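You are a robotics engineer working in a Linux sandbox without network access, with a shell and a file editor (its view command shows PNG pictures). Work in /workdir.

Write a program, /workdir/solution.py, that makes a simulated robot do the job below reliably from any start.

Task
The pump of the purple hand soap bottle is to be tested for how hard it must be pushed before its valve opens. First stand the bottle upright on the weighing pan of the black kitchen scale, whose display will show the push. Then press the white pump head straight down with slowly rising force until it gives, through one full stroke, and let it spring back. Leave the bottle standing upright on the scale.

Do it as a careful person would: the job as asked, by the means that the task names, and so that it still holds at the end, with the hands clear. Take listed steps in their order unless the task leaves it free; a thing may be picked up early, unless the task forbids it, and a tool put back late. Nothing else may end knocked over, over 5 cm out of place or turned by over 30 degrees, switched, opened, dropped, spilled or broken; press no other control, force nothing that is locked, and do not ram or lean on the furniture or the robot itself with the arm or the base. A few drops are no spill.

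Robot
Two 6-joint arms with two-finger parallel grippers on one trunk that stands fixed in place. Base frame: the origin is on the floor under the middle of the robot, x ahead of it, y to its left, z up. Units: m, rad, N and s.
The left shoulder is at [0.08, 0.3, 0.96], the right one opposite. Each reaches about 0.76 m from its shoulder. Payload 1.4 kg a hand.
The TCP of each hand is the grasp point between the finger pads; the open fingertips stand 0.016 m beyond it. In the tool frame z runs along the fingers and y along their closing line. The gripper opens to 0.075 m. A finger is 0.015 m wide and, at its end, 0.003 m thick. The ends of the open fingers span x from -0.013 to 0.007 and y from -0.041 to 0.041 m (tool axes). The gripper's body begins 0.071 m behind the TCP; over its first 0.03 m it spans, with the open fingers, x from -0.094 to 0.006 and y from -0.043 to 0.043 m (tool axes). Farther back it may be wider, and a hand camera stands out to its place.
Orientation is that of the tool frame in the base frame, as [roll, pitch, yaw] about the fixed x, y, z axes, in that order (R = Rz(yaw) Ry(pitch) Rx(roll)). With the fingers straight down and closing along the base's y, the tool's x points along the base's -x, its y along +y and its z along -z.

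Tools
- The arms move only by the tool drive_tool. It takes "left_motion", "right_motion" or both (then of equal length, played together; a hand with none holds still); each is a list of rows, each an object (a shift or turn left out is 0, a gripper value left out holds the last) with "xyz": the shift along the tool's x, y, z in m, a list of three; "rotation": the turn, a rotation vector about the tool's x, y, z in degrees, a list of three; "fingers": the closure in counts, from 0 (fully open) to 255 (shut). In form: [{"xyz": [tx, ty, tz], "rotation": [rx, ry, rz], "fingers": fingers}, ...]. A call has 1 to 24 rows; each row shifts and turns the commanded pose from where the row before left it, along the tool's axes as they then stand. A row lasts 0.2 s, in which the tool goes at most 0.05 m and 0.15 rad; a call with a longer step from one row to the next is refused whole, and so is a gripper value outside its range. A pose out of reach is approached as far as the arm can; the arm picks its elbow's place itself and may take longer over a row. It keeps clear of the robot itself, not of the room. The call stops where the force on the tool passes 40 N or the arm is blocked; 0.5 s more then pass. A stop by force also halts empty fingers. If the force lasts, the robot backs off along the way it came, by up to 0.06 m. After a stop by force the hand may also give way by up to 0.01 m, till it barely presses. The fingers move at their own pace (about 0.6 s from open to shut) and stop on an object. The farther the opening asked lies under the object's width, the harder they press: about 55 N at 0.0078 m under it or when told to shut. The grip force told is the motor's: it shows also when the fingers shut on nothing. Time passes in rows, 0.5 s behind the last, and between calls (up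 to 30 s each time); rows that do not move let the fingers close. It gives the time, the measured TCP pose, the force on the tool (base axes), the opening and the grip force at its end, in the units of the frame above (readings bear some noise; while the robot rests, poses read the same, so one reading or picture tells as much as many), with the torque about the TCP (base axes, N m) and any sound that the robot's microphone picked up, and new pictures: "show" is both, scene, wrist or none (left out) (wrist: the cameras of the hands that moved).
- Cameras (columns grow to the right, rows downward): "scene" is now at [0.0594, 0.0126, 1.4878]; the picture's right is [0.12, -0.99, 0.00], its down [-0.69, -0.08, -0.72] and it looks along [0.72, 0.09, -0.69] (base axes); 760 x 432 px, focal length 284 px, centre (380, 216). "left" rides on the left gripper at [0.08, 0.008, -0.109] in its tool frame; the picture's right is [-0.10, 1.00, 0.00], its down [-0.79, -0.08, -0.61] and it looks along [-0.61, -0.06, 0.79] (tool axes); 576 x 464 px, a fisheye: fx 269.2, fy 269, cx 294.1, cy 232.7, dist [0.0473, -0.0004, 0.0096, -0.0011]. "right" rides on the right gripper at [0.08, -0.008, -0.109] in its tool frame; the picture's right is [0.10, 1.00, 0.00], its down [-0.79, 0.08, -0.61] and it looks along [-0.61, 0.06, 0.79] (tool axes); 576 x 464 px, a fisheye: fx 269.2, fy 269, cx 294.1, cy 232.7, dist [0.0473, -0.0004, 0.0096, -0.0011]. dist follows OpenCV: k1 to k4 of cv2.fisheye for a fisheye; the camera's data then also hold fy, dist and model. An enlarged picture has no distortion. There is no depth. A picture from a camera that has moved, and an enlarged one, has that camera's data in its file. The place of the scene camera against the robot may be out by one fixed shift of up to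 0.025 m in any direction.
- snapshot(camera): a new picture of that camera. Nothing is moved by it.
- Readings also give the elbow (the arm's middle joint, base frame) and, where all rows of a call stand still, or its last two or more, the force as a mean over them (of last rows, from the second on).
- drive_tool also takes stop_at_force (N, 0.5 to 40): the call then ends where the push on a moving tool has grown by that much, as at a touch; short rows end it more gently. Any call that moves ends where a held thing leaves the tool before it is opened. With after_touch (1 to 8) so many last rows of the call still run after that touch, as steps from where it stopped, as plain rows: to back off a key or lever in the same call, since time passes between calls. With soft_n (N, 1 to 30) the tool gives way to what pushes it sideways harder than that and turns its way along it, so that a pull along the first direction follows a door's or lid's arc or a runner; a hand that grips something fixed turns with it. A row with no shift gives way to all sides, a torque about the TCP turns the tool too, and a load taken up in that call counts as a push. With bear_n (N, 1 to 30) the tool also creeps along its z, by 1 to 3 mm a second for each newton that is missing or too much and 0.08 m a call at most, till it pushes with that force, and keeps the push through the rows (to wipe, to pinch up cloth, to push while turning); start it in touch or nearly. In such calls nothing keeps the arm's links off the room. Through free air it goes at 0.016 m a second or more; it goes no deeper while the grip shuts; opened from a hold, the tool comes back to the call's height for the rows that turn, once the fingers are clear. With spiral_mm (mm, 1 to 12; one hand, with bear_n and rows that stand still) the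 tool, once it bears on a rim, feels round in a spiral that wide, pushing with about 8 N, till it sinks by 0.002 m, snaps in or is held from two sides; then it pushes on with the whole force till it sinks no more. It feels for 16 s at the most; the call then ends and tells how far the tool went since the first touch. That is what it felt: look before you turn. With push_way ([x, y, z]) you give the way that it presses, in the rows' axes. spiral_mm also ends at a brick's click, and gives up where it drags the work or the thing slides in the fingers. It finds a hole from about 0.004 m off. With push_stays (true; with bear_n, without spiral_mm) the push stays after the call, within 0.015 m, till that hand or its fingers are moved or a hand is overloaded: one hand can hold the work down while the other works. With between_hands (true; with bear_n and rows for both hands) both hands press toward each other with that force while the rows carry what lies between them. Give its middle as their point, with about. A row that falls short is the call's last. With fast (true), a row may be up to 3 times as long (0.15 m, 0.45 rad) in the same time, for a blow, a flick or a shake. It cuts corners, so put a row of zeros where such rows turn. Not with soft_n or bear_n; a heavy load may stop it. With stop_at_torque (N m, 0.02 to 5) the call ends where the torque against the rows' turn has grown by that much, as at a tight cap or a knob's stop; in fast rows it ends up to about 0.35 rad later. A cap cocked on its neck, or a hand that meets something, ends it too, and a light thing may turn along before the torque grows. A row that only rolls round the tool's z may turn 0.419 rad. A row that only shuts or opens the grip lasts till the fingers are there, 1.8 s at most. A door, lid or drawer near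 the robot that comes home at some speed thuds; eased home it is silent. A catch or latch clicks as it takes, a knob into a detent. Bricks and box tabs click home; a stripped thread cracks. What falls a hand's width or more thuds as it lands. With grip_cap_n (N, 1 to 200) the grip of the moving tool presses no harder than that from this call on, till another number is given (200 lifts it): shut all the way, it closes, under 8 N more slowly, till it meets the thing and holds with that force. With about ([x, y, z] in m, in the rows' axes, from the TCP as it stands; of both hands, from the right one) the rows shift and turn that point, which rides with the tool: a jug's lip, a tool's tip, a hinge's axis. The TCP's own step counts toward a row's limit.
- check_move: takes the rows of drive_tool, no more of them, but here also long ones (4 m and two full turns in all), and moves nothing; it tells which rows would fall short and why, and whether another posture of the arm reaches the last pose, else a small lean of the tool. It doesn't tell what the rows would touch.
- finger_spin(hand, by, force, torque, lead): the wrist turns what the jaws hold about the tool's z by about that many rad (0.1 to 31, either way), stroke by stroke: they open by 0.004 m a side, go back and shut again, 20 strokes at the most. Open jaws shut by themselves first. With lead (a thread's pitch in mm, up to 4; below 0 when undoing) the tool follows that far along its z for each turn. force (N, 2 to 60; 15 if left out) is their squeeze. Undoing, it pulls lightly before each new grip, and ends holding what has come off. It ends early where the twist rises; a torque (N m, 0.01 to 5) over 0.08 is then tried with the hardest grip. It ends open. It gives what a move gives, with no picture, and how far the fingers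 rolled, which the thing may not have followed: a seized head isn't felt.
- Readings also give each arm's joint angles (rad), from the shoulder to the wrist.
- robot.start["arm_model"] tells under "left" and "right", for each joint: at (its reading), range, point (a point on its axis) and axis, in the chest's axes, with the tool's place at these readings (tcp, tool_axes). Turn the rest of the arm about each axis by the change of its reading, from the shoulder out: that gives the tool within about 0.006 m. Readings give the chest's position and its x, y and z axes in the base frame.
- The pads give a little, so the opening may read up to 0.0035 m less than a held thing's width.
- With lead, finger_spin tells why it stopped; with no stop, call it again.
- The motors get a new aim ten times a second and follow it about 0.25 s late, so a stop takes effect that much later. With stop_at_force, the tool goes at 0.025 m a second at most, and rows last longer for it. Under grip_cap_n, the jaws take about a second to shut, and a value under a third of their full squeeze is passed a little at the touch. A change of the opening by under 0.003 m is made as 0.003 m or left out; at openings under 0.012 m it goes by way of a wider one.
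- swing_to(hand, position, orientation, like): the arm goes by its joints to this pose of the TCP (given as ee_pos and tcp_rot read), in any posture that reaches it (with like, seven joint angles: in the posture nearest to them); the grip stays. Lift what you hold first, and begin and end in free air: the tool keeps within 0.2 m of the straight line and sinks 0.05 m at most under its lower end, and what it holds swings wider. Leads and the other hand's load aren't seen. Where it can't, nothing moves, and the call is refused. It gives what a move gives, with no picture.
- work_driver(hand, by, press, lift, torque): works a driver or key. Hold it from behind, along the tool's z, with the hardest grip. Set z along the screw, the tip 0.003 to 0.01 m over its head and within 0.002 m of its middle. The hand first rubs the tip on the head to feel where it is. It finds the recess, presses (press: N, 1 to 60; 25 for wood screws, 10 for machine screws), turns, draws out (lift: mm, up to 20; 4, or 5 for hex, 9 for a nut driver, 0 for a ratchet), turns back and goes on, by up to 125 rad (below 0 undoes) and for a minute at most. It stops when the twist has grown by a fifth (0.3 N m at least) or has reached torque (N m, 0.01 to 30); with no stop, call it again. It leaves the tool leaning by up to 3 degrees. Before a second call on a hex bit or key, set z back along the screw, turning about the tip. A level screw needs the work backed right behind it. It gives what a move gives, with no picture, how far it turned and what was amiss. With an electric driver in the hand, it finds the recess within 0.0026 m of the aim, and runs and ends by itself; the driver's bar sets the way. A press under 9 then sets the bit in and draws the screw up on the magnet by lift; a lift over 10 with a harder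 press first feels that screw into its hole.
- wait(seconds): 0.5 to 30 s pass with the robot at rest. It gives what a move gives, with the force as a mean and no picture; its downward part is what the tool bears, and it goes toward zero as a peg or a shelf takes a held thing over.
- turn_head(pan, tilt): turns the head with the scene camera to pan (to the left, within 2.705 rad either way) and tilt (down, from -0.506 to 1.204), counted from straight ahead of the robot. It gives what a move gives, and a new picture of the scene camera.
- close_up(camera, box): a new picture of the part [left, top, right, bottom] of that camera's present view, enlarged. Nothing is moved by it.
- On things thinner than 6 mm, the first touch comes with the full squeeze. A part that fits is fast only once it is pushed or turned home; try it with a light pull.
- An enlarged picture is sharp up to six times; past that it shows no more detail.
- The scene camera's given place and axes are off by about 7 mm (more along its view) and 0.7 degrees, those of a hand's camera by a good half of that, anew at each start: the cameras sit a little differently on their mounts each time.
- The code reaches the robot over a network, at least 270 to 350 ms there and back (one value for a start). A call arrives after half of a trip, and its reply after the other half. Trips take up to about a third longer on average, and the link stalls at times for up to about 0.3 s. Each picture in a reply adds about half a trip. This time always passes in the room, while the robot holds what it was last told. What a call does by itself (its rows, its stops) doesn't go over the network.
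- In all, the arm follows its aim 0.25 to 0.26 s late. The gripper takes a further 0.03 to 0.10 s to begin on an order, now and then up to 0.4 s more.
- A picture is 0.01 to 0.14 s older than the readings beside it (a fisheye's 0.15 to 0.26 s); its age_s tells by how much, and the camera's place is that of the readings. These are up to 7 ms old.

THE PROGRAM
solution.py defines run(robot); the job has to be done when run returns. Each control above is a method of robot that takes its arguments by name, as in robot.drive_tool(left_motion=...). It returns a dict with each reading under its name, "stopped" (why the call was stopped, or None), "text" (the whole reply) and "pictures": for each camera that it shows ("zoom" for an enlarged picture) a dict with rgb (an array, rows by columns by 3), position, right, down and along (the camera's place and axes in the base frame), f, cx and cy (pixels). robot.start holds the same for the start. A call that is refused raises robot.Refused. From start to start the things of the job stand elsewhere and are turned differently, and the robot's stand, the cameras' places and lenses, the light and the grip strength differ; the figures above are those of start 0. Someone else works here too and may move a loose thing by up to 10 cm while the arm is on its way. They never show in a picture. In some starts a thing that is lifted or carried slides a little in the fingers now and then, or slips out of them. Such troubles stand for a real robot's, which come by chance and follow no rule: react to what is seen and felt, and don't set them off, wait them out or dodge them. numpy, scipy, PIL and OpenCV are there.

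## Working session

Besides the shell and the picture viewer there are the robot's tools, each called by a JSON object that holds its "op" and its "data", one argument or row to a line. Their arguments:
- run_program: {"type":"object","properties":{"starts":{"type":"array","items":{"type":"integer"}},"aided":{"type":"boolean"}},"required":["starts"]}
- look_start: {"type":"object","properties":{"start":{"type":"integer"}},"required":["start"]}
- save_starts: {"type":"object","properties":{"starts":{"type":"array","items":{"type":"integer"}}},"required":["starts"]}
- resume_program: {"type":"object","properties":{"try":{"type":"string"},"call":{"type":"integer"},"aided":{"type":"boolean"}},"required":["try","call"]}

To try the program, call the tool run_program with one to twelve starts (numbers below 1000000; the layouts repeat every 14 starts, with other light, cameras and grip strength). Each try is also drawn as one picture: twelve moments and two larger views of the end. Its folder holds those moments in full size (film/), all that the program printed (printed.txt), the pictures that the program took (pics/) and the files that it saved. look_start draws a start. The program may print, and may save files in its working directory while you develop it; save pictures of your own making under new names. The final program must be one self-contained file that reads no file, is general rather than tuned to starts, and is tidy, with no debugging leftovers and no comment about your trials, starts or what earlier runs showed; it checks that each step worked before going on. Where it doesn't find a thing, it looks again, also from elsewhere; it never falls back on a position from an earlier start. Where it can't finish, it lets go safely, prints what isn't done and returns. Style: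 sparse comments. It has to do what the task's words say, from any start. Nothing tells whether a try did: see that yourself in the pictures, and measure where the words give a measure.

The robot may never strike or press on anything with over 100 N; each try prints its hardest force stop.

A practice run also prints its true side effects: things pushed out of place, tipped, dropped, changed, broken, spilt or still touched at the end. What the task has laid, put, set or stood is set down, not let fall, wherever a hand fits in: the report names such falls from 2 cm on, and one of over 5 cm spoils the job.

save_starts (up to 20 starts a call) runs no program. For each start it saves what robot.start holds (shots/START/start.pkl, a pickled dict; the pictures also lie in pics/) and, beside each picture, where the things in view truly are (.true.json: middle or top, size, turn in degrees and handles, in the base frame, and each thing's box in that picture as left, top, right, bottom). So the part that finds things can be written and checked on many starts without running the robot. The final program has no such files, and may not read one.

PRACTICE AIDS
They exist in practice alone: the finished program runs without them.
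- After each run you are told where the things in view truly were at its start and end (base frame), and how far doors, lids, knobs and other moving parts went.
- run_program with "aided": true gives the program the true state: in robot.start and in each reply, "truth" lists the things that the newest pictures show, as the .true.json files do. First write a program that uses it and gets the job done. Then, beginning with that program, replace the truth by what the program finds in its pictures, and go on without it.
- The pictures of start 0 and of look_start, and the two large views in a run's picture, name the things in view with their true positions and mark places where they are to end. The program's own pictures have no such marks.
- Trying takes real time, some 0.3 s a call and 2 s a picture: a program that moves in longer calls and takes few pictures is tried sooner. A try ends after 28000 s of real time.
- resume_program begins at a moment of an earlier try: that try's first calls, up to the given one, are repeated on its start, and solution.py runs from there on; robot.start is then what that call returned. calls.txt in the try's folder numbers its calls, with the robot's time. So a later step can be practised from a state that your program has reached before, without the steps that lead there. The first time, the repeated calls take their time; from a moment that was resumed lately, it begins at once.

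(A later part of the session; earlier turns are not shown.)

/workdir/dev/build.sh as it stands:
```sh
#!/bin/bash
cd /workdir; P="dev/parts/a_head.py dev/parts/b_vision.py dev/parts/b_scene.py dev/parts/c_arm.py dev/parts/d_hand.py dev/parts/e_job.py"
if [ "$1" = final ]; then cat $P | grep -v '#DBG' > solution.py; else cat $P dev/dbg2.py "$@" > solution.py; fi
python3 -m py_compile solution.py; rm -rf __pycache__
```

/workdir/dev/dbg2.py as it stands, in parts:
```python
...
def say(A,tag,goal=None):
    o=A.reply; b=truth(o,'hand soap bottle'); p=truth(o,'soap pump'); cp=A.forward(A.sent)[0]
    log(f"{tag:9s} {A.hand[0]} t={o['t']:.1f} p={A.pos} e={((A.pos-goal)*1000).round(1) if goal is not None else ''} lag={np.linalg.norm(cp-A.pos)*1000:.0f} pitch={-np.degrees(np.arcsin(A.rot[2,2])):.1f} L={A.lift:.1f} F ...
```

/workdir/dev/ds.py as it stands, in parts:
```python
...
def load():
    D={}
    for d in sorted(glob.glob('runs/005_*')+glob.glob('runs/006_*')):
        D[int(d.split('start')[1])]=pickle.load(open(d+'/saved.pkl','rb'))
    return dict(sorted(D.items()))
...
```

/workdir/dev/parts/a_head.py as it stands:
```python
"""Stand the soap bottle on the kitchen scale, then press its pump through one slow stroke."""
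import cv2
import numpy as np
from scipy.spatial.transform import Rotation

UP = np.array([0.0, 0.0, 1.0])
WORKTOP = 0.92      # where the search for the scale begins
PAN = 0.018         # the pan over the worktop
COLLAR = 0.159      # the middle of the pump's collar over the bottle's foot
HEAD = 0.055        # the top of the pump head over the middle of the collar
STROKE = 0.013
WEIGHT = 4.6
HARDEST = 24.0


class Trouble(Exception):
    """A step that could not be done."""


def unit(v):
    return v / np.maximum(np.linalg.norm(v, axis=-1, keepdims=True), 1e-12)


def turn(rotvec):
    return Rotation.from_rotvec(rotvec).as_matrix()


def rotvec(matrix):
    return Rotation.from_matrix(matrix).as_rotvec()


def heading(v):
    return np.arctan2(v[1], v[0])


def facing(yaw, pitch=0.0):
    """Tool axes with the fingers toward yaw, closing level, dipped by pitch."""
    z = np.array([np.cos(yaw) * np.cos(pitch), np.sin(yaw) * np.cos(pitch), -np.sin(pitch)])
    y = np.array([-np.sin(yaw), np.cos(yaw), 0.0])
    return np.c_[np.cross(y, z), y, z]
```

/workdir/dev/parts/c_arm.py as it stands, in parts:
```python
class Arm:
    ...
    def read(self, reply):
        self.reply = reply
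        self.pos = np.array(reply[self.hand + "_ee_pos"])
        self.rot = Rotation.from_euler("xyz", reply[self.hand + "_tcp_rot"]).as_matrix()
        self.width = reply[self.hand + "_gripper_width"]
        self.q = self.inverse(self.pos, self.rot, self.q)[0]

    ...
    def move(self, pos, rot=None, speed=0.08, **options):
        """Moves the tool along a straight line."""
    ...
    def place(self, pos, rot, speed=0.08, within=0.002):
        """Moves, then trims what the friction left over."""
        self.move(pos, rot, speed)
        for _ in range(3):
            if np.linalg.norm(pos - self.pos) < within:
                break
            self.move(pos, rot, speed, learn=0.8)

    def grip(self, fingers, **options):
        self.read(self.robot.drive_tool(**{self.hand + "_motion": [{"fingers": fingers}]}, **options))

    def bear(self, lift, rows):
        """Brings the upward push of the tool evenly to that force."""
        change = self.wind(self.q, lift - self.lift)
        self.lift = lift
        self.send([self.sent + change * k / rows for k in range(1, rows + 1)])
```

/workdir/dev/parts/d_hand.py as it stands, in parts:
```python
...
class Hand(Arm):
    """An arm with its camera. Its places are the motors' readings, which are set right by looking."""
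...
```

```bash
cd /workdir; cat dev/parts/e_job.py dev/dbg2.py dev/e8.py; ls runs dev
```

```text
class Job:
    """Places of the scale and the bottle are those seen by the scene camera; a hand's bias converts them."""

    def __init__(self, robot):
        self.robot = robot
        self.hands = [Hand(robot, side) for side in ("left", "right")]
        self.view = self.scale = self.bottle = None
        self.pressed = False

    def survey(self):
        for pan, tilt in ((0.0, 0.8), (0.4, 0.7), (-0.4, 0.7), (0.0, 1.05), (0.0, 0.55)):
            self.view = View.of(self.robot.turn_head(pan=pan, tilt=tilt)["pictures"]["scene"])
            self.scale = find_scale(self.view)
            log('scale', self.scale.pos, round(np.degrees(heading(self.scale.rot[:, 0])), 1), round(self.scale.score, 2))  #DBG
            if self.scale.score > 0.55 and self.spot_bottle():
                return
        raise Trouble("the scale and the standing bottle are not both seen")

    def spot_bottle(self):
        pixel = purple_pixel(self.view)
        if pixel is None:
            return False
        middle = self.view.on_level(pixel, self.scale.pos[2] + 0.055)
        bottle = search_bottle(self.view, middle, self.scale.pos[2])
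        if off_scale(self.scale, bottle.pos) > 0:
            bottle = search_bottle(self.view, middle, self.scale.pos[2] - PAN)
        log('bottle', bottle.pos, ((bottle.pos - self.scale.pos) * 1000).round(), round(np.degrees(heading(bottle.rot[:, 0]))), round(bottle.score, 2))  #DBG
        self.bottle = bottle
        return bottle.score > 0.25

    def scale_stayed(self):
        """Looks at the scale again, past the arm."""
        self.view = View.of(self.robot.snapshot(camera="scene")["pictures"]["scene"])
        yaws = heading(self.scale.rot[:, 0]) + 0.07 * np.arange(-4, 5)
        seen = search_scale(self.view, self.scale.pos, 0.13, yaws, (1,), 1e-6)
        log('track', ((seen.pos - self.scale.pos) * 1000).round(1), round(seen.score, 2))  #DBG
        if seen.score < 0.3:
            raise Trouble("the scale is no longer seen")
        shift, self.scale = np.linalg.norm(seen.pos - self.scale.pos), seen
        return shift < 0.008

    def on_pan(self):
        return np.linalg.norm(self.bottle.pos - self.scale.pos) < 0.03 and off_scale(self.scale, self.bottle.pos) < 0

    def come_near(self, hand):
        """Brings the hand before the bottle, where its camera and the scene camera both see it."""
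        hand.calibrate()
        for _ in range(3):
            before = self.bottle.pos
            collar = before + hand.bias + COLLAR * UP
            hand.swing(hand.behind(collar, 0.2), hand.level(collar))
            say(hand, 'near')  #DBG
            self.scale_stayed()
            if not self.spot_bottle():
                raise Trouble("the bottle is no longer seen")
            if np.linalg.norm(self.bottle.pos - before) < 0.02:
                hand.calibrate()
                return hand.sight(collar, 0.06)
        raise Trouble("the bottle keeps moving")

    def carrying_height(self, hand, spot):
        return np.r_[spot[:2], self.scale.pos[2] + COLLAR + 0.018] + hand.bias

    def choose_spot(self, hand):
        """The pan, or else a place on the worktop where the other hand can take over."""
        for short in np.arange(0, 0.021, 0.005):
            spot = hand.behind(self.scale.pos, short)
            over = self.carrying_height(hand, spot)
            if hand.reaches(hand.behind(over, -0.003), hand.level(over)):
                return spot
        other = self.hands[hand is self.hands[0]]
        level = np.r_[self.bottle.pos[:2], self.scale.pos[2] - PAN]
        ring = drum(0.05, 0, 0)
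        plain = np.median(brightness(self.view, self.scale.pos + 3.4 * ring))
        for shift in sorted(np.mgrid[-0.2:0.21:0.01, -0.2:0.21:0.01, 0:1].reshape(3, -1).T, key=np.linalg.norm):
            spot = level + shift
            if 0.38 < other.span(spot) < 0.67 and 0.36 < hand.span(spot) < 0.69 and off_scale(self.scale, spot) > 0.07:
                free = np.linalg.norm(spot + ring - level, axis=1) > 0.06
                if np.all(brightness(self.worktop, spot + ring)[free] > 0.4 * plain):
                    return spot
        raise Trouble("neither hand reaches the pan")

    def choose_carrier(self):
        def able(hand):
            over = self.carrying_height(hand, self.bottle.pos)
            return hand.span(over) > 0.35 and hand.reaches(over, hand.level(over))

        hands = [hand for hand in self.hands if able(hand)] or [min(self.hands, key=lambda h: h.span(self.bottle.pos))]
        return min(hands, key=lambda hand: max(hand.span(self.bottle.pos), hand.span(self.scale.pos)))

    def bring_bottle(self):
        hand = self.choose_carrier()
        self.worktop = self.view
        try:
            pump = self.come_near(hand)
            hand.bias = pump.pos - self.bottle.pos - COLLAR * UP
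            self.choose_spot(hand)
            pump = hand.grasp(pump)
            hand.bias = pump.pos - self.bottle.pos - COLLAR * UP
            log('bias', hand.bias, np.degrees(rotvec(hand.tilt)).round(1))  #DBG
            self.carry(hand)
        finally:
            hand.let_go()
            hand.park()

    def carry(self, hand):
        hand.bear(WEIGHT, 5)
        hand.bottle_to(self.carrying_height(hand, self.bottle.pos), 0.04)
        for _ in range(4):
            hand.bottle_to(self.carrying_height(hand, self.choose_spot(hand)))
            if self.scale_stayed():
                return hand.lower()
        raise Trouble("the scale keeps moving")

    def press_pump(self):
        hand = min(self.hands, key=lambda hand: max(hand.span(self.bottle.pos), 0.85 - hand.span(self.bottle.pos)))
        try:
            pump = self.come_near(hand)
            if not self.on_pan():
                raise Trouble("the bottle is off the pan")
            pump = hand.poise(pump)
            try:
                pump = hand.press(pump)
            finally:
                hand.ease_off()
            if hand.watch_stroke(hand.find_pump(pump.pos, 0.02), 0.0).stroke > 0.002:
                raise Trouble("the pump has not sprung back")
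            self.pressed = True
        finally:
            hand.back_off(0.11)
            hand.park()
            hand.grip(0)

    def run(self):
        for hand in self.hands:
            hand.park()
        for _ in range(9):
            try:
                self.survey()
                if not self.on_pan():
                    self.bring_bottle()
                elif self.pressed or any(hand.deepest > 0.9 * STROKE for hand in self.hands):
                    break
                else:
                    self.press_pump()
            except (Trouble, self.robot.Refused) as trouble:
                print(f"Trying again: {trouble}")
                log('TROUBLE', trouble)  #DBG
        print("Done" if self.pressed and self.on_pan() else "Not done")


def run(robot):
    Job(robot).run()
np.set_printoptions(precision=4,suppress=True,linewidth=200)
LOG=open('log.txt','w')
def log(*a): print(*a,file=LOG,flush=True)
def truth(o,name):
    for t in o.get('truth',[]):
        if t['name']==name: return t
def say(A,tag,goal=None):
    o=A.reply; b=truth(o,'hand soap bottle'); p=truth(o,'soap pump'); cp=A.forward(A.sent)[0]
    log(f"{tag:9s} {A.hand[0]} t={o['t']:.1f} p={A.pos} e={((A.pos-goal)*1000).round(1) if goal is not None else ''} lag={np.linalg.norm(cp-A.pos)*1000:.0f} pitch={-np.degrees(np.arcsin(A.rot[2,2])):.1f} L={A.lift:.1f} Fz={o[A.hand+'_contact_force'][2]} w={A.width}",'|',b and (b['centre'],b['yaw'],b['tilt']),p and p['now'],o.get('sound',''))
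import pickle
def revive(robot,start,hand,dq):
    robot.start=pickle.load(open(f'/workdir/runs/006_start{start}/saved.pkl','rb'))['start']
    A=Hand(robot,hand); A.q=np.array(A.home); A.read(robot.wait(seconds=0.5))
    for _ in range(3): A.read(A.reply)
    A.sent=A.q+np.array(dq)/1000
    return A
def run(robot):
    A=revive(robot,7,'right',[0,0,0,0,0,0]); say(A,'go'); log(A.reply['right_gripper_force'])
    A.bear(4.6,5); say(A,'bear'); rot=A.rot
    try:
        for k in range(10):
            A.move(A.pos+0.006*UP,rot,speed=0.04,show='wrist'); say(A,'up'); log(A.reply['right_gripper_force'])
    except Trouble as e:
        log(A.reply['text']); say(A,'slip')
    for k in range(3):
        A.read(robot.wait(seconds=0.5)); say(A,'wait'); log(A.reply['right_gripper_force'])
    robot.snapshot(camera='right'); robot.snapshot(camera='scene')
dev:
base.py
build.sh
cal.py
dbg.py
dbg2.py
ds.py
e1.py
e2.py
e3.py
e4.py
e5.py
e6.py
e7.py
e8.py
fits.pkl
k1.py
k2.py
kin.py
m.png
m2.png
mk.sh
mont.py
o_far.png
o_lz.png
o_mid.png
o_near.png
o_pump.png
o_wz.png
ov.py
parts
rs.py
s0.png
s1.png
s2.png
scales.pkl
sheet.py
v1.py
v2.py
v3.py
v4.py
v5.py
v6.py
v7.py
vlib.py
w1.py
w2.py
w3.py
w4.py
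w5.py

runs:
002_start0
003_start0
004_start0
005_start1
005_start2
006_start10
006_start11
006_start12
006_start13
006_start14
006_start3
006_start4
006_start5
006_start6
006_start7
006_start8
006_start9
007_start10
008_start10
009_start10
010_start10
011_start10
012_start10
013_start10
014_start10
015_start10
016_start10
017_start10
018_start1
018_start3
019_start14
019_start16
019_start18
019_start19
019_start20
019_start21
020_start21
```

```bash
cd /workdir; cat runs/019_start21/printed.txt | head -40; grep -v "   see" runs/019_start21/log.txt | cut -c1-260 | head -150
```

```text
Trying again: the right hand does not see the pump
Trying again: the right arm was stopped: stopped in row 6 (right hand): the held thing left the tool; the commanded pose is now the measured one
Trying again: the right arm was stopped: stopped in row 6 (right hand): the held thing left the tool; the commanded pose is now the measured one
Trying again: the left hand does not see the pump
Trying again: the left arm was stopped: stopped in row 5 (left hand): the held thing left the tool; the commanded pose is now the measured one
Trying again: the left arm was stopped: stopped in row 6 (left hand): the held thing left the tool; the commanded pose is now the measured one
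Trying again: the left arm was stopped: stopped in row 6 (left hand): the held thing left the tool; the commanded pose is now the measured one
Not done
scale [0.7168 0.1076 0.9387] 0.1 0.82
bottle [ 0.7021 -0.1165  0.9207] [ -15. -224.  -18.] 4 0.72
fingers right [ 0.0033 -0.0037  0.0034] 0.77
near      r t=22.9 p=[ 0.5113 -0.1716  1.081 ] e= lag=3 pitch=-0.1 L=0.0 Fz=-1.6 w=0.0751 | ([0.699, -0.13, 0.997], -90.0, 0) -0.0 
track [-0.3  0.5  0. ] 0.84
bottle [ 0.702  -0.1164  0.9207] [ -14. -224.  -18.] 3 0.67
in0.1     r t=27.3 p=[ 0.6136 -0.1555  1.063 ] e= lag=3 pitch=-1.1 L=0.0 Fz=-0.3 w=0.0751 | ([0.699, -0.13, 0.997], -90.0, 0) -0.0 
in0.05    r t=31.2 p=[ 0.6612 -0.1432  1.0712] e= lag=6 pitch=-0.0 L=0.0 Fz=-1.3 w=0.0751 | ([0.699, -0.13, 0.997], -90.0, 0) -0.0 
in0.025   r t=33.6 p=[ 0.6837 -0.1343  1.0695] e= lag=6 pitch=0.2 L=0.0 Fz=-1.3 w=0.0751 | ([0.699, -0.13, 0.997], -90.0, 0) -0.0 
in0.0     r t=35.9 p=[ 0.7079 -0.1242  1.0716] e= lag=6 pitch=0.1 L=0.0 Fz=-2.0 w=0.0751 | ([0.699, -0.13, 0.997], -90.0, 0) -0.0 
grip      r t=40.4 p=[ 0.7068 -0.1243  1.0693] e=[-0.5 -0.3 -2.6] lag=5 pitch=0.0 L=0.0 Fz=0.3 w=0.0331 | ([0.699, -0.13, 0.997], -90.0, 0) -0.0 
open      r t=43.8 p=[ 0.7065 -0.1238  1.0679] e= lag=6 pitch=0.4 L=0.0 Fz=-1.0 w=0.0748 | ([0.699, -0.13, 0.997], -90.0, 0) -0.0 
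TROUBLE the right hand does not see the pump
scale [0.7151 0.1075 0.9398] 0.3 0.85
bottle [ 0.7005 -0.1157  0.9218] [ -15. -223.  -18.] 3 0.68
near      r t=58.0 p=[ 0.5163 -0.1794  1.0596] e= lag=5 pitch=0.7 L=0.0 Fz=0.6 w=0.0748 | ([0.699, -0.13, 0.997], -90.0, 0) -0.0 
track [ 0.   0.3 -0. ] 0.85
bottle [ 0.7007 -0.1158  0.9218] [ -14. -224.  -18.] 5 0.65
in0.1     r t=66.0 p=[ 0.616  -0.1553  1.0686] e= lag=7 pitch=0.3 L=0.0 Fz=-0.9 w=0.0748 | ([0.699, -0.13, 0.997], -90.0, 0) -0.0 
in0.05    r t=71.1 p=[ 0.661  -0.1418  1.0688] e= lag=2 pitch=0.4 L=0.0 Fz=0.5 w=0.0748 | ([0.699, -0.13, 0.997], -90.0, 0) -0.0 
in0.025   r t=74.6 p=[ 0.684  -0.1313  1.0719] e= lag=6 pitch=-0.0 L=0.0 Fz=0.2 w=0.0748 | ([0.699, -0.13, 0.997], -90.0, 0) -0.0 
in0.0     r t=76.9 p=[ 0.7074 -0.1249  1.0722] e= lag=6 pitch=-0.2 L=0.0 Fz=-1.0 w=0.0748 | ([0.699, -0.13, 0.997], -90.0, 0) -0.0 
grip      r t=81.2 p=[ 0.7077 -0.1249  1.0725] e=[ 0.4 -0.5  0. ] lag=6 pitch=0.3 L=0.0 Fz=-0.3 w=0.0331 | ([0.699, -0.13, 0.997], -90.0, 0) -0.0 
bias [ 0.0065 -0.0086 -0.0083] [3.2 1.  0. ]
open      r t=88.2 p=[ 0.7081 -0.1231  1.108 ] e= lag=0 pitch=0.6 L=0.0 Fz=-0.4 w=0.0748 | ([0.696, -0.116, 0.997], -46.0, 1) -0.0 
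TROUBLE the right arm was stopped: stopped in row 6 (right hand): the held thing left the tool; the commanded pose is now the measured one
scale [0.7148 0.1075 0.94  ] 0.2 0.84
bottle [ 0.6965 -0.1027  0.922 ] [ -18. -210.  -18.] 38 0.5
near      r t=102.4 p=[ 0.5115 -0.168   1.0679] e= lag=8 pitch=0.7 L=0.0 Fz=-0.2 w=0.0748 | ([0.695, -0.117, 0.997], -46.0, 0) -0.0 
track [ 0.1  0.2 -0. ] 0.86
bottle [ 0.6966 -0.1026  0.922 ] [ -18. -210.  -18.] 38 0.51
in0.1     r t=109.6 p=[ 0.6121 -0.1416  1.0639] e= lag=18 pitch=-0.4 L=0.0 Fz=0.1 w=0.0748 | ([0.695, -0.117, 0.997], -46.0, 0) -0.0 
in0.05    r t=112.3 p=[ 0.6571 -0.1308  1.07  ] e= lag=4 pitch=0.0 L=0.0 Fz=-1.1 w=0.0748 | ([0.695, -0.117, 0.997], -46.0, 0) -0.0 
in0.025   r t=114.7 p=[ 0.6811 -0.1206  1.07  ] e= lag=2 pitch=0.0 L=0.0 Fz=-1.6 w=0.0748 | ([0.695, -0.117, 0.997], -46.0, 0) -0.0 
in0.0     r t=117.1 p=[ 0.7035 -0.1105  1.0718] e= lag=2 pitch=0.1 L=0.0 Fz=-0.6 w=0.0748 | ([0.695, -0.117, 0.997], -46.0, 0) -0.0 
grip      r t=121.4 p=[ 0.7041 -0.1111  1.0726] e=[ 0.5 -0.3 -0. ] lag=2 pitch=0.7 L=0.0 Fz=0.1 w=0.0331 | ([0.695, -0.116, 0.997], -46.0, 0) -0.0 
bias [ 0.0069 -0.0083 -0.0084] [3.2 1.5 0.1]
open      r t=128.2 p=[ 0.7009 -0.1106  1.1725] e= lag=1 pitch=-9.2 L=0.0 Fz=0.6 w=0.0748 | ([0.745, -0.116, 0.997], 26.0, 0) -0.0 
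TROUBLE the right arm was stopped: stopped in row 6 (right hand): the held thing left the tool; the commanded pose is now the measured one
scale [0.7148 0.1075 0.94  ] 0.3 0.85
bottle [ 0.7474 -0.1006  0.922 ] [  33. -208.  -18.] 124 0.38
near      r t=142.6 p=[ 0.5629 -0.1614  1.0702] e= lag=9 pitch=0.9 L=0.0 Fz=0.8 w=0.0748 | ([0.745, -0.116, 0.997], 26.0, 0) -0.0 
track [ 0.1  0.4 -0. ] 0.86
bottle [ 0.7482 -0.1     0.922 ] [  33. -208.  -18.] 122 0.39
in0.1     r t=148.1 p=[ 0.6599 -0.1414  1.0708] e= lag=2 pitch=0.7 L=0.0 Fz=2.0 w=0.0748 | ([0.745, -0.116, 0.997], 26.0, 0) -0.0 
in0.05    r t=152.0 p=[ 0.7053 -0.1262  1.0708] e= lag=4 pitch=0.5 L=0.0 Fz=-2.1 w=0.0748 | ([0.745, -0.116, 0.997], 26.0, 0) -0.0 
in0.025   r t=154.2 p=[ 0.7299 -0.1205  1.0698] e= lag=4 pitch=0.2 L=0.0 Fz=-2.5 w=0.0748 | ([0.745, -0.116, 0.997], 26.0, 0) -0.0 
in0.0     r t=157.7 p=[ 0.7547 -0.1122  1.0708] e= lag=4 pitch=0.0 L=0.0 Fz=-1.2 w=0.0748 | ([0.745, -0.116, 0.997], 26.0, 0) -0.0 
grip      r t=161.7 p=[ 0.7537 -0.1123  1.0712] e=[ 0.1 -0.6 -1.7] lag=5 pitch=2.0 L=0.0 Fz=2.1 w=0.0328 | ([0.745, -0.116, 0.997], 26.0, 0) -0.0 
bias [ 0.0055 -0.0117 -0.0081] [2.4 2.2 0.1]
carry     r t=170.2 p=[ 0.7555 -0.1119  1.1018] e=[ 1.9 -0.2 -7.1] lag=84 pitch=2.4 L=4.6 Fz=-7.8 w=0.0328 | ([0.746, -0.116, 1.025], 25.0, 1) -0.0 
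carry     r t=175.3 p=[ 0.6352 -0.0623  1.1078] e=[ 1.6 -0.6 -1.1] lag=76 pitch=1.1 L=4.6 Fz=-5.0 w=0.0328 | ([0.627, -0.066, 1.031], 33.0, 0) -0.0 
track [ 0.1 -0.6 -0. ] 0.87
lower     r t=178.0 p=[ 0.6349 -0.0611  1.1056] e= lag=54 pitch=0.4 L=4.6 Fz=-3.6 w=0.0328 | ([0.628, -0.065, 1.03], 33.0, 1) -0.0 
lower     r t=179.4 p=[ 0.6358 -0.064   1.1002] e= lag=57 pitch=0.9 L=4.6 Fz=-3.3 w=0.0328 | ([0.627, -0.065, 1.024], 33.0, 1) -0.0 
lower     r t=180.9 p=[ 0.6338 -0.0614  1.0948] e= lag=57 pitch=1.1 L=4.6 Fz=-2.0 w=0.0328 | ([0.626, -0.065, 1.019], 33.0, 1) -0.0 
lower     r t=182.3 p=[ 0.6354 -0.0637  1.0884] e= lag=58 pitch=1.0 L=4.6 Fz=-2.0 w=0.0328 | ([0.626, -0.065, 1.012], 33.0, 1) -0.0 
lower     r t=183.7 p=[ 0.6339 -0.0609  1.0832] e= lag=57 pitch=0.8 L=4.6 Fz=-1.9 w=0.0328 | ([0.626, -0.065, 1.007], 33.0, 1) -0.0 
lower     r t=185.1 p=[ 0.6355 -0.064   1.0774] e= lag=57 pitch=0.8 L=4.6 Fz=-1.6 w=0.0328 | ([0.626, -0.065, 1.002], 33.0, 1) -0.0 
lower     r t=186.5 p=[ 0.6339 -0.0616  1.0732] e= lag=56 pitch=0.6 L=4.6 Fz=-1.7 w=0.0328 | ([0.626, -0.066, 0.998], 33.0, 1) -0.0 
lower     r t=187.9 p=[ 0.6352 -0.0637  1.0735] e= lag=51 pitch=0.3 L=4.6 Fz=-2.7 w=0.0328 | ([0.627, -0.065, 0.998], 33.0, 1) -0.0 
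probe     r t=189.3 p=[ 0.6355 -0.0634  1.0733] e= lag=38 pitch=0.1 L=3.6 Fz=-0.2 w=0.0328 | ([0.628, -0.065, 0.998], 33.0, 2) -0.0 
open      r t=192.8 p=[ 0.6354 -0.0629  1.0689] e= lag=6 pitch=0.6 L=0.0 Fz=1.6 w=0.0745 | ([0.629, -0.064, 0.997], 36.0, 0) -0.0 
scale [0.7145 0.1075 0.9402] 0.3 0.86
bottle [ 0.6281 -0.0476  0.9222] [ -86. -155.  -18.] 133 0.49
fingers left [ 0.0032  0.0018 -0.0009] 0.65
near      l t=207.7 p=[0.4565 0.0567 1.0766] e= lag=7 pitch=0.5 L=0.0 Fz=-0.2 w=0.0751 | ([0.629, -0.064, 0.997], 36.0, 0) -0.0 
track [ 0.2  0.7 -0. ] 0.73
bottle [ 0.6282 -0.0477  0.9222] [ -87. -156.  -18.] 133 0.48
in0.1     l t=212.1 p=[ 0.5523 -0.0074  1.077 ] e= lag=3 pitch=1.1 L=0.0 Fz=-1.4 w=0.0751 | ([0.629, -0.064, 0.997], 36.0, 0) -0.0 
in0.05    l t=214.8 p=[ 0.5939 -0.0392  1.0744] e= lag=3 pitch=0.4 L=0.0 Fz=-0.7 w=0.0751 | ([0.629, -0.064, 0.997], 36.0, 0) -0.0 
in0.025   l t=217.1 p=[ 0.6176 -0.0552  1.0755] e= lag=3 pitch=-0.7 L=0.0 Fz=-1.6 w=0.0751 | ([0.629, -0.064, 0.997], 36.0, 0) -0.0 
in0.0     l t=219.3 p=[ 0.6385 -0.0695  1.0783] e= lag=3 pitch=-0.1 L=0.0 Fz=-2.0 w=0.0751 | ([0.629, -0.064, 0.997], 36.0, 0) -0.0 
grip      l t=224.9 p=[ 0.6376 -0.0695  1.0764] e=[ 0.1 -0.3 -0.7] lag=14 pitch=-0.6 L=0.0 Fz=0.7 w=0.0331 | ([0.629, -0.064, 0.997], 36.0, 0) -0.0 
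bias [ 0.0094 -0.0215 -0.0041] [ 1.4 -1.5 -0. ]
carry     l t=232.0 p=[ 0.6392 -0.0703  1.1146] e=[ 1.7 -1.1  1.5] lag=74 pitch=-0.8 L=4.6 Fz=-5.9 w=0.0186 | ([0.615, -0.059, 1.014], 28.0, 9) -0.0 
open      l t=238.0 p=[ 0.6364 -0.0698  1.0984] e= lag=24 pitch=2.6 L=0.0 Fz=-1.3 w=0.0751 | ([0.616, -0.047, 1.003], 30.0, 14) -0.0 
TROUBLE the left hand does not see the pump
scale [0.7146 0.1074 0.9401] 0.3 0.83
bottle [ 0.5932 -0.0304  0.9221] [-121. -138.  -18.] 127 0.43
near      l t=253.1 p=[0.4359 0.0573 1.0752] e= lag=8 pitch=-0.3 L=0.0 Fz=-0.2 w=0.0751 | ([0.595, -0.048, 0.997], 29.0, 0) -0.0 
track [ 0.1  0.1 -0. ] 0.77
bottle [ 0.5933 -0.0305  0.9221] [-121. -138.  -18.] 127 0.42
in0.1     l t=258.5 p=[0.5186 0.0099 1.0743] e= lag=4 pitch=2.1 L=0.0 Fz=-1.3 w=0.0751 | ([0.595, -0.048, 0.997], 29.0, 0) -0.0 
in0.05    l t=262.6 p=[ 0.5626 -0.0185  1.0743] e= lag=8 pitch=0.2 L=0.0 Fz=1.6 w=0.0751 | ([0.595, -0.048, 0.997], 29.0, 0) -0.0 
in0.025   l t=264.9 p=[ 0.5858 -0.038   1.0776] e= lag=4 pitch=-0.3 L=0.0 Fz=-0.7 w=0.0751 | ([0.595, -0.048, 0.997], 29.0, 0) -0.0 
in0.0     l t=267.2 p=[ 0.6043 -0.0525  1.0764] e= lag=4 pitch=-0.2 L=0.0 Fz=-1.8 w=0.0751 | ([0.595, -0.048, 0.997], 29.0, 0) -0.0 
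grip      l t=272.8 p=[ 0.6035 -0.054   1.0778] e=[ 0.5 -0.2  1. ] lag=3 pitch=-0.4 L=0.0 Fz=0.9 w=0.0331 | ([0.595, -0.048, 0.997], 29.0, 0) -0.0 
bias [ 0.0097 -0.0234 -0.0043] [ 1.4 -1.2 -0. ]
open      l t=279.2 p=[ 0.6039 -0.0568  1.1013] e= lag=1 pitch=0.7 L=0.0 Fz=-1.5 w=0.0751 | ([0.578, -0.054, 0.997], 16.0, 1) -0.0 
TROUBLE the left arm was stopped: stopped in row 5 (left hand): the held thing left the tool; the commanded pose is now the measured one
scale [0.7146 0.1074 0.9401] 0.3 0.85
bottle [ 0.5778 -0.0473  0.9221] [-137. -155.  -18.] 90 0.39
near      l t=294.6 p=[0.425  0.0449 1.0735] e= lag=6 pitch=0.6 L=0.0 Fz=1.0 w=0.0751 | ([0.578, -0.055, 0.997], 16.0, 0) -0.0 
track [ 0.1  0.4 -0. ] 0.79
bottle [ 0.5795 -0.0394  0.9221] [-135. -147.  -18.] 103 0.39
in0.1     l t=302.4 p=[0.5038 0.0032 1.0752] e= lag=15 pitch=0.9 L=0.0 Fz=-3.3 w=0.0751 | ([0.578, -0.055, 0.997], 16.0, 0) -0.0 
in0.05    l t=306.4 p=[ 0.5455 -0.0273  1.0765] e= lag=5 pitch=1.8 L=0.0 Fz=-1.2 w=0.0751 | ([0.578, -0.055, 0.997], 16.0, 0) -0.0 
in0.025   l t=308.6 p=[ 0.5638 -0.0451  1.0742] e= lag=5 pitch=1.2 L=0.0 Fz=0.7 w=0.0751 | ([0.578, -0.055, 0.997], 16.0, 0) -0.0 
in0.0     l t=312.2 p=[ 0.586  -0.0616  1.0758] e= lag=7 pitch=0.0 L=0.0 Fz=1.2 w=0.0751 | ([0.578, -0.055, 0.997], 16.0, 0) -0.0 
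grip      l t=317.8 p=[ 0.5856 -0.0604  1.0777] e=[0.3 0.5 1.2] lag=17 pitch=-0.3 L=0.0 Fz=0.2 w=0.0331 | ([0.578, -0.055, 0.997], 17.0, 0) -0.0 
bias [ 0.0058 -0.0214 -0.0046] [ 1.4 -1.2 -0. ]
open      l t=324.3 p=[ 0.5859 -0.0612  1.1088] e= lag=0 pitch=0.2 L=0.0 Fz=-0.1 w=0.0751 | ([0.6, -0.041, 0.997], -12.0, 0) -0.0 
TROUBLE the left arm was stopped: stopped in row 6 (left hand): the held thing left the tool; the commanded pose is now the measured one
scale [0.7149 0.1075 0.9399] 0.3 0.84
bottle [ 0.6021 -0.023   0.9219] [-113. -130.  -18.] 85 0.28
near      l t=339.4 p=[0.4378 0.0582 1.0798] e= lag=1 pitch=-0.6 L=0.0 Fz=-1.9 w=0.0751 | ([0.6, -0.041, 0.997], -12.0, 0) -0.0 
track [ 0.   0.2 -0. ] 0.79
bottle [ 0.6019 -0.0208  0.9219] [-113. -128.  -18.] 87 0.44
in0.1     l t=344.6 p=[0.5223 0.0147 1.0749] e= lag=6 pitch=1.4 L=0.0 Fz=0.4 w=0.0751 | ([0.6, -0.041, 0.997], -12.0, 0) -0.0 
in0.05    l t=349.9 p=[ 0.5671 -0.0143  1.0754] e= lag=11 pitch=0.4 L=0.0 Fz=1.9 w=0.0751 | ([0.6, -0.041, 0.997], -12.0, 0) -0.0 
in0.025   l t=353.4 p=[ 0.5863 -0.031   1.0749] e= lag=7 pitch=-0.0 L=0.0 Fz=-0.7 w=0.0751 | ([0.6, -0.041, 0.997], -12.0, 0) -0.0 
in0.0     l t=355.7 p=[ 0.6078 -0.0454  1.0762] e= lag=7 pitch=-0.5 L=0.0 Fz=-0.1 w=0.0751 | ([0.6, -0.041, 0.997], -12.0, 0) -0.0 
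grip      l t=360.0 p=[ 0.6086 -0.0474  1.0773] e=[ 0.7 -0.1  0.6] lag=7 pitch=0.1 L=0.0 Fz=-0.1 w=0.0328 | ([0.6, -0.041, 0.997], -12.0, 0) -0.0 
bias [ 0.006  -0.0265 -0.0042] [ 1.4 -0.7 -0. ]
open      l t=366.1 p=[ 0.6053 -0.0441  1.1796] e= lag=1 pitch=-9.2 L=0.0 Fz=-0.4 w=0.0751 | ([0.654, -0.053, 0.997], -79.0, 0) -0.0 
TROUBLE the left arm was stopped: stopped in row 6 (left hand): the held thing left the tool; the commanded pose is now the measured one
scale [0.7144 0.1074 0.9403] 0.2 0.86
bottle [ 0.6539 -0.0381  0.9223] [ -60. -146.  -18.] 14 0.59
near      l t=381.5 p=[0.4915 0.0406 1.0861] e= lag=11 pitch=-0.3 L=0.0 Fz=0.8 w=0.0751 | ([0.654, -0.053, 0.997], -79.0, 0) -0.0 
track [0.2 0.6 0. ] 0.64
bottle [ 0.6543 -0.0381  0.9223] [ -60. -146.  -18.] 13 0.58
in0.1     l t=389.3 p=[0.5756 0.0012 1.072 ] e= lag=21 pitch=0.5 L=0.0 Fz=0.7 w=0.0751 | ([0.654, -0.053, 0.997], -79.0, 0) -0.0 
in0.05    l t=395.9 p=[ 0.6179 -0.0282  1.0719] e= lag=27 pitch=1.6 L=0.0 Fz=2.8 w=0.0751 | ([0.654, -0.053, 0.997], -79.0, 0) -0.0 
in0.025   l t=399.7 p=[ 0.6392 -0.0436  1.0759] e= lag=9 pitch=-0.3 L=0.0 Fz=1.0 w=0.0751 | ([0.654, -0.053, 0.997], -79.0, 0) -0.0 
in0.0     l t=403.3 p=[ 0.6627 -0.0595  1.0789] e= lag=28 pitch=-1.2 L=0.0 Fz=1.4 w=0.0751 | ([0.654, -0.053, 0.997], -79.0, 0) -0.0 
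grip      l t=407.5 p=[ 0.6619 -0.059   1.0753] e=[ 0.3  0.8 -2.5] lag=9 pitch=-0.7 L=0.0 Fz=0.4 w=0.0331 | ([0.654, -0.053, 0.997], -79.0, 0) -0.0 
bias [ 0.0074 -0.0217 -0.0035] [ 1.  -1.8 -0.1]
carry     l t=415.0 p=[ 0.664  -0.06    1.1117] e=[ 2.4 -0.2 -2.1] lag=61 pitch=-0.8 L=4.6 Fz=-1.0 w=0.0331 | ([0.655, -0.055, 1.031], -80.0, 0) -0.0 
carry     l t=419.3 p=[0.7248 0.0879 1.1128] e=[ 2.9  1.6 -1. ] lag=50 pitch=-1.7 L=4.6 Fz=-6.9 w=0.0331 | ([0.716, 0.088, 1.034], -67.0, 1) -0.0 
track [-0.4  0.2 -0. ] 0.7
lower     l t=422.1 p=[0.7246 0.0872 1.0987] e= lag=45 pitch=-0.9 L=4.6 Fz=-0.5 w=0.0331 | ([0.715, 0.088, 1.021], -67.0, 1) -0.0 
lower     l t=423.5 p=[0.7249 0.0883 1.0941] e= lag=38 pitch=-2.7 L=4.6 Fz=0.3 w=0.0331 | ([0.717, 0.088, 1.016], -67.0, 2) -0.0 
lower     l t=424.9 p=[0.725 0.088 1.094] e= lag=29 pitch=-3.4 L=4.6 Fz=-0.1 w=0.0331 | ([0.718, 0.088, 1.016], -67.0, 3) -0.0 
probe     l t=426.5 p=[0.7252 0.0874 1.0932] e= lag=15 pitch=-3.4 L=3.6 Fz=1.4 w=0.0331 | ([0.719, 0.088, 1.016], -67.0, 3) -0.0 
open      l t=429.7 p=[0.7231 0.0877 1.0773] e= lag=23 pitch=-1.0 L=0.0 Fz=1.4 w=0.0748 | ([0.722, 0.085, 1.015], -65.0, 0) -0.0 
```

```bash
cd /workdir; cat runs/020_start21/log.txt | cut -c1-400; ls runs/020_start21 runs/020_start21/pics; cat shots/0/pics/*scene.true.json 2>/dev/null | head -80
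```

```text
go        r t=83.1 p=[ 0.7077 -0.125   1.0725] e= lag=0 pitch=0.3 L=0.0 Fz=-0.7 w=0.0331 | ([0.699, -0.13, 0.997], -90.0, 0) -0.0 
40.9
bear      r t=84.9 p=[ 0.7081 -0.1247  1.0751] e= lag=62 pitch=-0.1 L=4.6 Fz=-5.1 w=0.0328 | ([0.699, -0.129, 0.997], -89.0, 0) -0.0 
up        r t=86.1 p=[ 0.7091 -0.1248  1.0828] e= lag=73 pitch=-0.4 L=4.6 Fz=-5.7 w=0.0328 | ([0.701, -0.128, 1.004], -89.0, 0) -0.0 
40.5
t: 88.4
left_ee_pos: [0.302, 0.4173, 1.1382]
left_tcp_rot: [-0.764, 1.567, -0.316]
left_contact_force: [0.0, -0.2, -0.5]
left_wrist_torque: [0.0, 0.04, 0.0]
left_gripper_width: 0.0751
left_gripper_force: 0.1
left_joint angles: [-0.456, -1.04, 0.0, 2.494, 0.113, 1.566, 0.003]
left_elbow: [-0.1268, 0.2091, 1.0928]
right_ee_pos: [0.7107, -0.1229, 1.0989]
right_tcp_rot: [1.068, 1.494, 1.337]
right_contact_force: [-0.1, -0.4, 0.1]
right_wrist_torque: [0.0, -0.1, -0.03]
right_gripper_width: 0.0113
right_gripper_force: 43.8
right_joint angles: [0.26, 0.663, 0.0, 1.285, -0.414, 1.562, 0.068]
right_elbow: [0.2361, -0.2531, 1.168]
right joints allow a turn about the tool's z of: [1.92, -2.094]
chest position: [-0.0002, -0.0, 0.9601]
chest axes: [[1.0, 0.0, 0.0], [0.0, 1.0, 0.0], [0.0, 0.0, 1.0]]
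head pan, tilt: [-0.002, 0.799]
stopped in row 2 (right hand): the held thing left the tool; the commanded pose is now the measured one
slip      r t=88.4 p=[ 0.7107 -0.1229  1.0989] e= lag=0 pitch=-2.1 L=0.0 Fz=0.1 w=0.0113 | ([0.692, -0.126, 0.999], -73.0, 8) -0.0 
wait      r t=89.9 p=[ 0.7107 -0.1229  1.0989] e= lag=0 pitch=-2.1 L=0.0 Fz=0.2 w=0.0113 | ([0.692, -0.126, 0.999], -73.0, 8) -0.0 
43.8
wait      r t=91.2 p=[ 0.7107 -0.1228  1.0989] e= lag=0 pitch=-2.1 L=0.0 Fz=0.4 w=0.0113 | ([0.692, -0.126, 0.999], -73.0, 8) -0.0 
43.1
wait      r t=92.5 p=[ 0.7106 -0.1228  1.0989] e= lag=0 pitch=-2.1 L=0.0 Fz=0.9 w=0.0113 | ([0.692, -0.126, 0.999], -73.0, 8) -0.0 
44.0
runs/020_start21:
calls.txt
film
film.png
log.txt
pics
printed.txt
solution.py

runs/020_start21/pics:
059_zoom.json
059_zoom.png
062_right.json
062_right.png
063_right.json
063_right.png
068_right.json
068_right.png
069_scene.json
069_scene.png
{"time_s": 0.0, "things": [{"name": "hand soap bottle", "centre": [0.6, -0.145, 0.997], "size": [0.084, 0.049, 0.166], "yaw": -90.0, "tilt": 0, "foot_top_z": [0.914, 1.08], "box": [445, 186, 487, 239]}, {"name": "kitchen scale pan", "top": [0.618, 0.075, 0.932], "size": [0.146, 0.14], "yaw": -90.0}, {"name": "soap pump", "centre": [0.603, -0.153, 1.121], "handles": [[0.6, -0.145, 1.128]], "moves": "slides", "axis": [0.0, 0.0, -1.0], "now": -0.0, "shut_open": [0.0, 0.013], "box": [474, 162, 496, 178]}, {"name": "disposal switch", "centre": [0.318, -0.32, 0.78], "handles": [[0.313, -0.32, 0.799]], "moves": "turns", "axis": [0.0, 1.0, 0.0], "pivot": [0.321, -0.32, 0.78], "now": -6.0, "shut_open": [-6.0, 6.0], "box": [525, 363, 552, 376]}, {"name": "kitchen scale tare button", "centre": [0.514, 0.02, 0.933], "handles": [[0.514, 0.02, 0.935]], "moves": "slides", "axis":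 [0.0, 0.0, -1.0], "now": -0.0, "shut_open": [0.0, 0.002], "box": [393, 243, 400, 250]}, {"name": "kitchen scale", "centre": [0.6, 0.075, 0.923], "size": [0.17, 0.22, 0.018], "yaw": -90.0, "tilt": 0, "foot_top_z": [0.914, 0.932], "box": [341, 193, 412, 256]}, {"name": "spray button", "centre": [0.664, -0.533, 1.156], "handles": [[0.66, -0.531, 1.157]], "moves": "slides", "axis": [0.81, -0.49, -0.33], "now": -0.0, "shut_open": [0.0, 0.003], "box": [656, 141, 674, 159]}]}
```

```bash
cd /workdir; cat dev/ds.py dev/vlib.py; ls runs/019_start21/pics | head -30; sed -n 1,60p runs/019_start21/calls.txt | cut -c1-150
```

```text
import pickle, glob, cv2, numpy as np
def load():
    D={}
    for d in sorted(glob.glob('runs/005_*')+glob.glob('runs/006_*')):
        D[int(d.split('start')[1])]=pickle.load(open(d+'/saved.pkl','rb'))
    return dict(sorted(D.items()))
def tile(ims,cols,size=None,out='dev/m.png'):
    if size: ims=[cv2.resize(i,size,interpolation=cv2.INTER_AREA) for i in ims]
    while len(ims)%cols: ims.append(ims[0]*0)
    cv2.imwrite(out,np.vstack([np.hstack(ims[i:i+cols]) for i in range(0,len(ims),cols)]))
def bgr(cam,label=None):
    im=cam['rgb'][:,:,::-1].copy()
    if label: cv2.putText(im,label,(5,30),0,1,(0,255,255),2)
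    return im
import sys; sys.path.insert(0,'dev')
exec(open('dev/parts/a_head.py').read()); exec(open("dev/parts/b_vision.py").read()); exec(open("dev/parts/b_scene.py").read())
from ds import load, tile, bgr
np.set_printoptions(precision=4,suppress=True,linewidth=200)
def truth(o,name):
    for t in o.get('truth',[]):
        if t['name']==name: return t
def draw(view,shape,pose,label='',up=2,gain=True):
    im=np.nan_to_num(view.rgb)
    if gain: im=im*min(3,150/np.percentile(im,80))
    im=cv2.resize(np.clip(im,0,255).astype(np.uint8)[:,:,::-1],None,fx=up,fy=up,interpolation=cv2.INTER_CUBIC)
    if pose is not None:
        _,px,n=shape.outline(view,pose)
        for p in (px+0.5)*up-0.5: cv2.circle(im,tuple(np.round(p*16).astype(int)),12,(0,255,0),-1,cv2.LINE_AA,4)
    cv2.putText(im,label,(5,22),0,0.7,(0,255,255),2)
    return im
000_left.json
000_left.png
000_right.json
000_right.png
000_scene.json
000_scene.png
007_scene.json
007_scene.png
008_right.json
008_right.png
011_scene.json
011_scene.png
012_zoom.json
012_zoom.png
014_zoom.json
014_zoom.png
018_zoom.json
018_zoom.png
020_zoom.json
020_zoom.png
023_zoom.json
023_zoom.png
026_zoom.json
026_zoom.png
027_zoom.json
027_zoom.png
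033_scene.json
033_scene.png
036_scene.json
036_scene.png
1 2.1 s drive_tool
2 7.4 s drive_tool
3 9.6 s drive_tool
4 14.9 s drive_tool
5 16.4 s turn_head
6 18.7 s snapshot
7 22.9 s drive_tool
8 23.2 s snapshot
9 24.0 s close_up
10 27.3 s drive_tool
11 27.6 s close_up
12 30.0 s drive_tool
13 31.2 s drive_tool
14 31.5 s close_up
15 33.6 s drive_tool
16 33.9 s close_up
17 35.9 s drive_tool
18 36.2 s close_up
19 38.0 s drive_tool
20 40.4 s drive_tool
21 40.7 s close_up
22 41.7 s close_up
23 43.8 s drive_tool
24 46.4 s drive_tool
25 50.7 s drive_tool
26 52.0 s turn_head
27 58.0 s drive_tool
28 58.3 s snapshot
29 59.0 s close_up
30 62.3 s drive_tool
31 63.5 s drive_tool
32 64.7 s drive_tool
33 66.0 s drive_tool
34 66.3 s close_up
35 68.6 s drive_tool
36 69.8 s drive_tool
37 71.1 s drive_tool
38 71.4 s close_up
39 73.4 s drive_tool
40 74.6 s drive_tool
41 74.9 s close_up
42 76.9 s drive_tool
43 77.3 s close_up
44 79.0 s drive_tool
45 81.2 s drive_tool
46 81.6 s close_up
47 84.0 s drive_tool
48 86.8 s drive_tool
49 88.2 s drive_tool
50 90.9 s drive_tool
51 95.1 s drive_tool
52 96.5 s turn_head
53 102.4 s drive_tool
54 102.7 s snapshot
55 103.6 s close_up
56 106.9 s drive_tool
57 108.3 s drive_tool
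58 109.6 s drive_tool
59 109.9 s close_up
60 112.3 s drive_tool
```

View /workdir/runs/020_start21/pics/068_right.png

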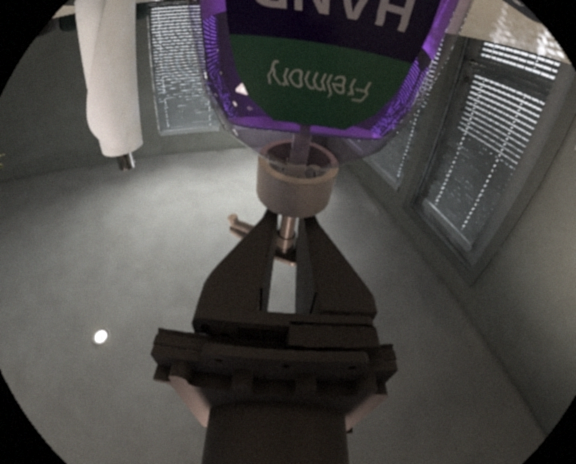

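```bash
cd /workdir; python3 - <<'E'
import cv2,numpy as np
ims=[cv2.imread(f'runs/019_start21/pics/{n}_zoom.png')[::-1,::-1] for n in ('012','014','018','023','026','027')]
ims=[cv2.resize(np.clip(i*1.5,0,255).astype(np.uint8),(500,500)) for i in ims]
cv2.imwrite('dev/m.png',np.vstack([np.hstack(ims[:3]),np.hstack(ims[3:])]))
E
```

```text
(no output)
```

View /workdir/dev/m.png

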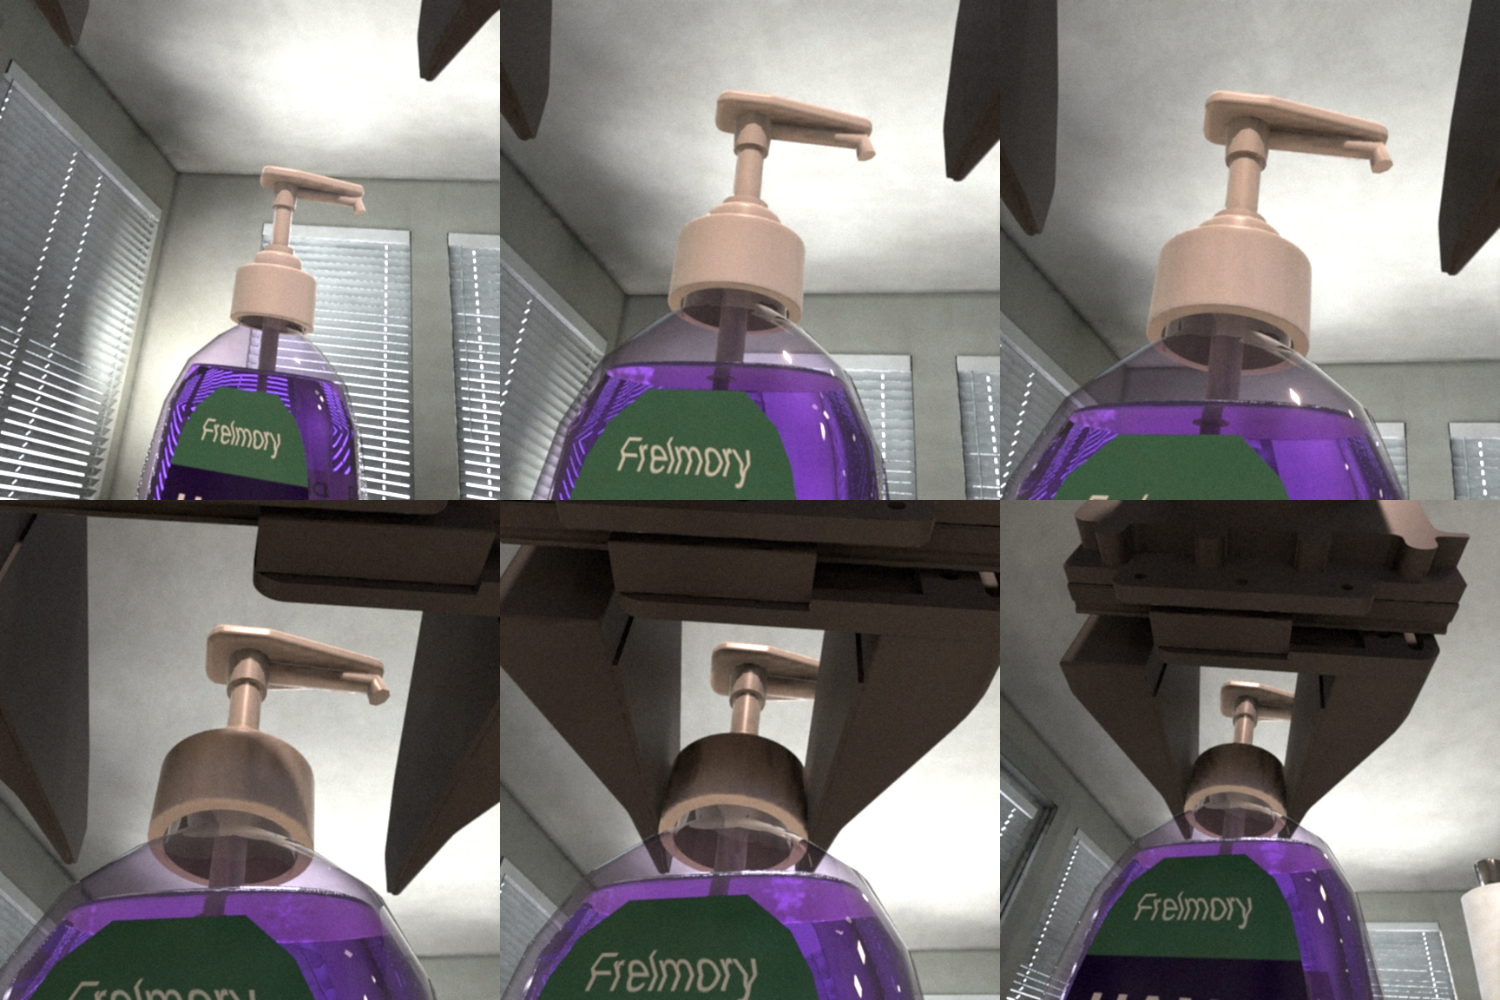

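```bash
cd /workdir; cat > dev/e9.py <<'E'
import pickle
def revive(robot,start,hand,dq):
    robot.start=pickle.load(open(f'/workdir/runs/006_start{start}/saved.pkl','rb'))['start']
    A=Hand(robot,hand); A.q=np.array(A.home); A.read(robot.wait(seconds=0.5))
    for _ in range(3): A.read(A.reply)
    A.sent=A.q+np.array(dq)/1000
    return A
def run(robot):
    A=revive(robot,7,'right',[0,0,0,0,0,0]); say(A,'go')
    DZ,DEEP,CAP=PARAMS
    if DZ or DEEP: A.place(A.pos+DZ*UP+DEEP*A.rot[:,2],A.rot)
    A.grip(255,grip_cap_n=CAP); say(A,'grip'); print(A.reply['right_gripper_force'],A.width)
    A.bear(4.6,5); say(A,'bear'); rot=A.rot
    try:
        for k in range(6):
            A.move(A.pos+0.006*UP,rot,speed=0.04); say(A,'up')
    except Trouble as e:
        say(A,'slip')
    A.read(robot.wait(seconds=0.5)); say(A,'wait')
    robot.snapshot(camera='right')
    print(open('log.txt').read())
E
echo "PARAMS=(0,0,200)" > dev/p.py; dev/build.sh dev/p.py dev/e9.py
```

```text
(no output)
```

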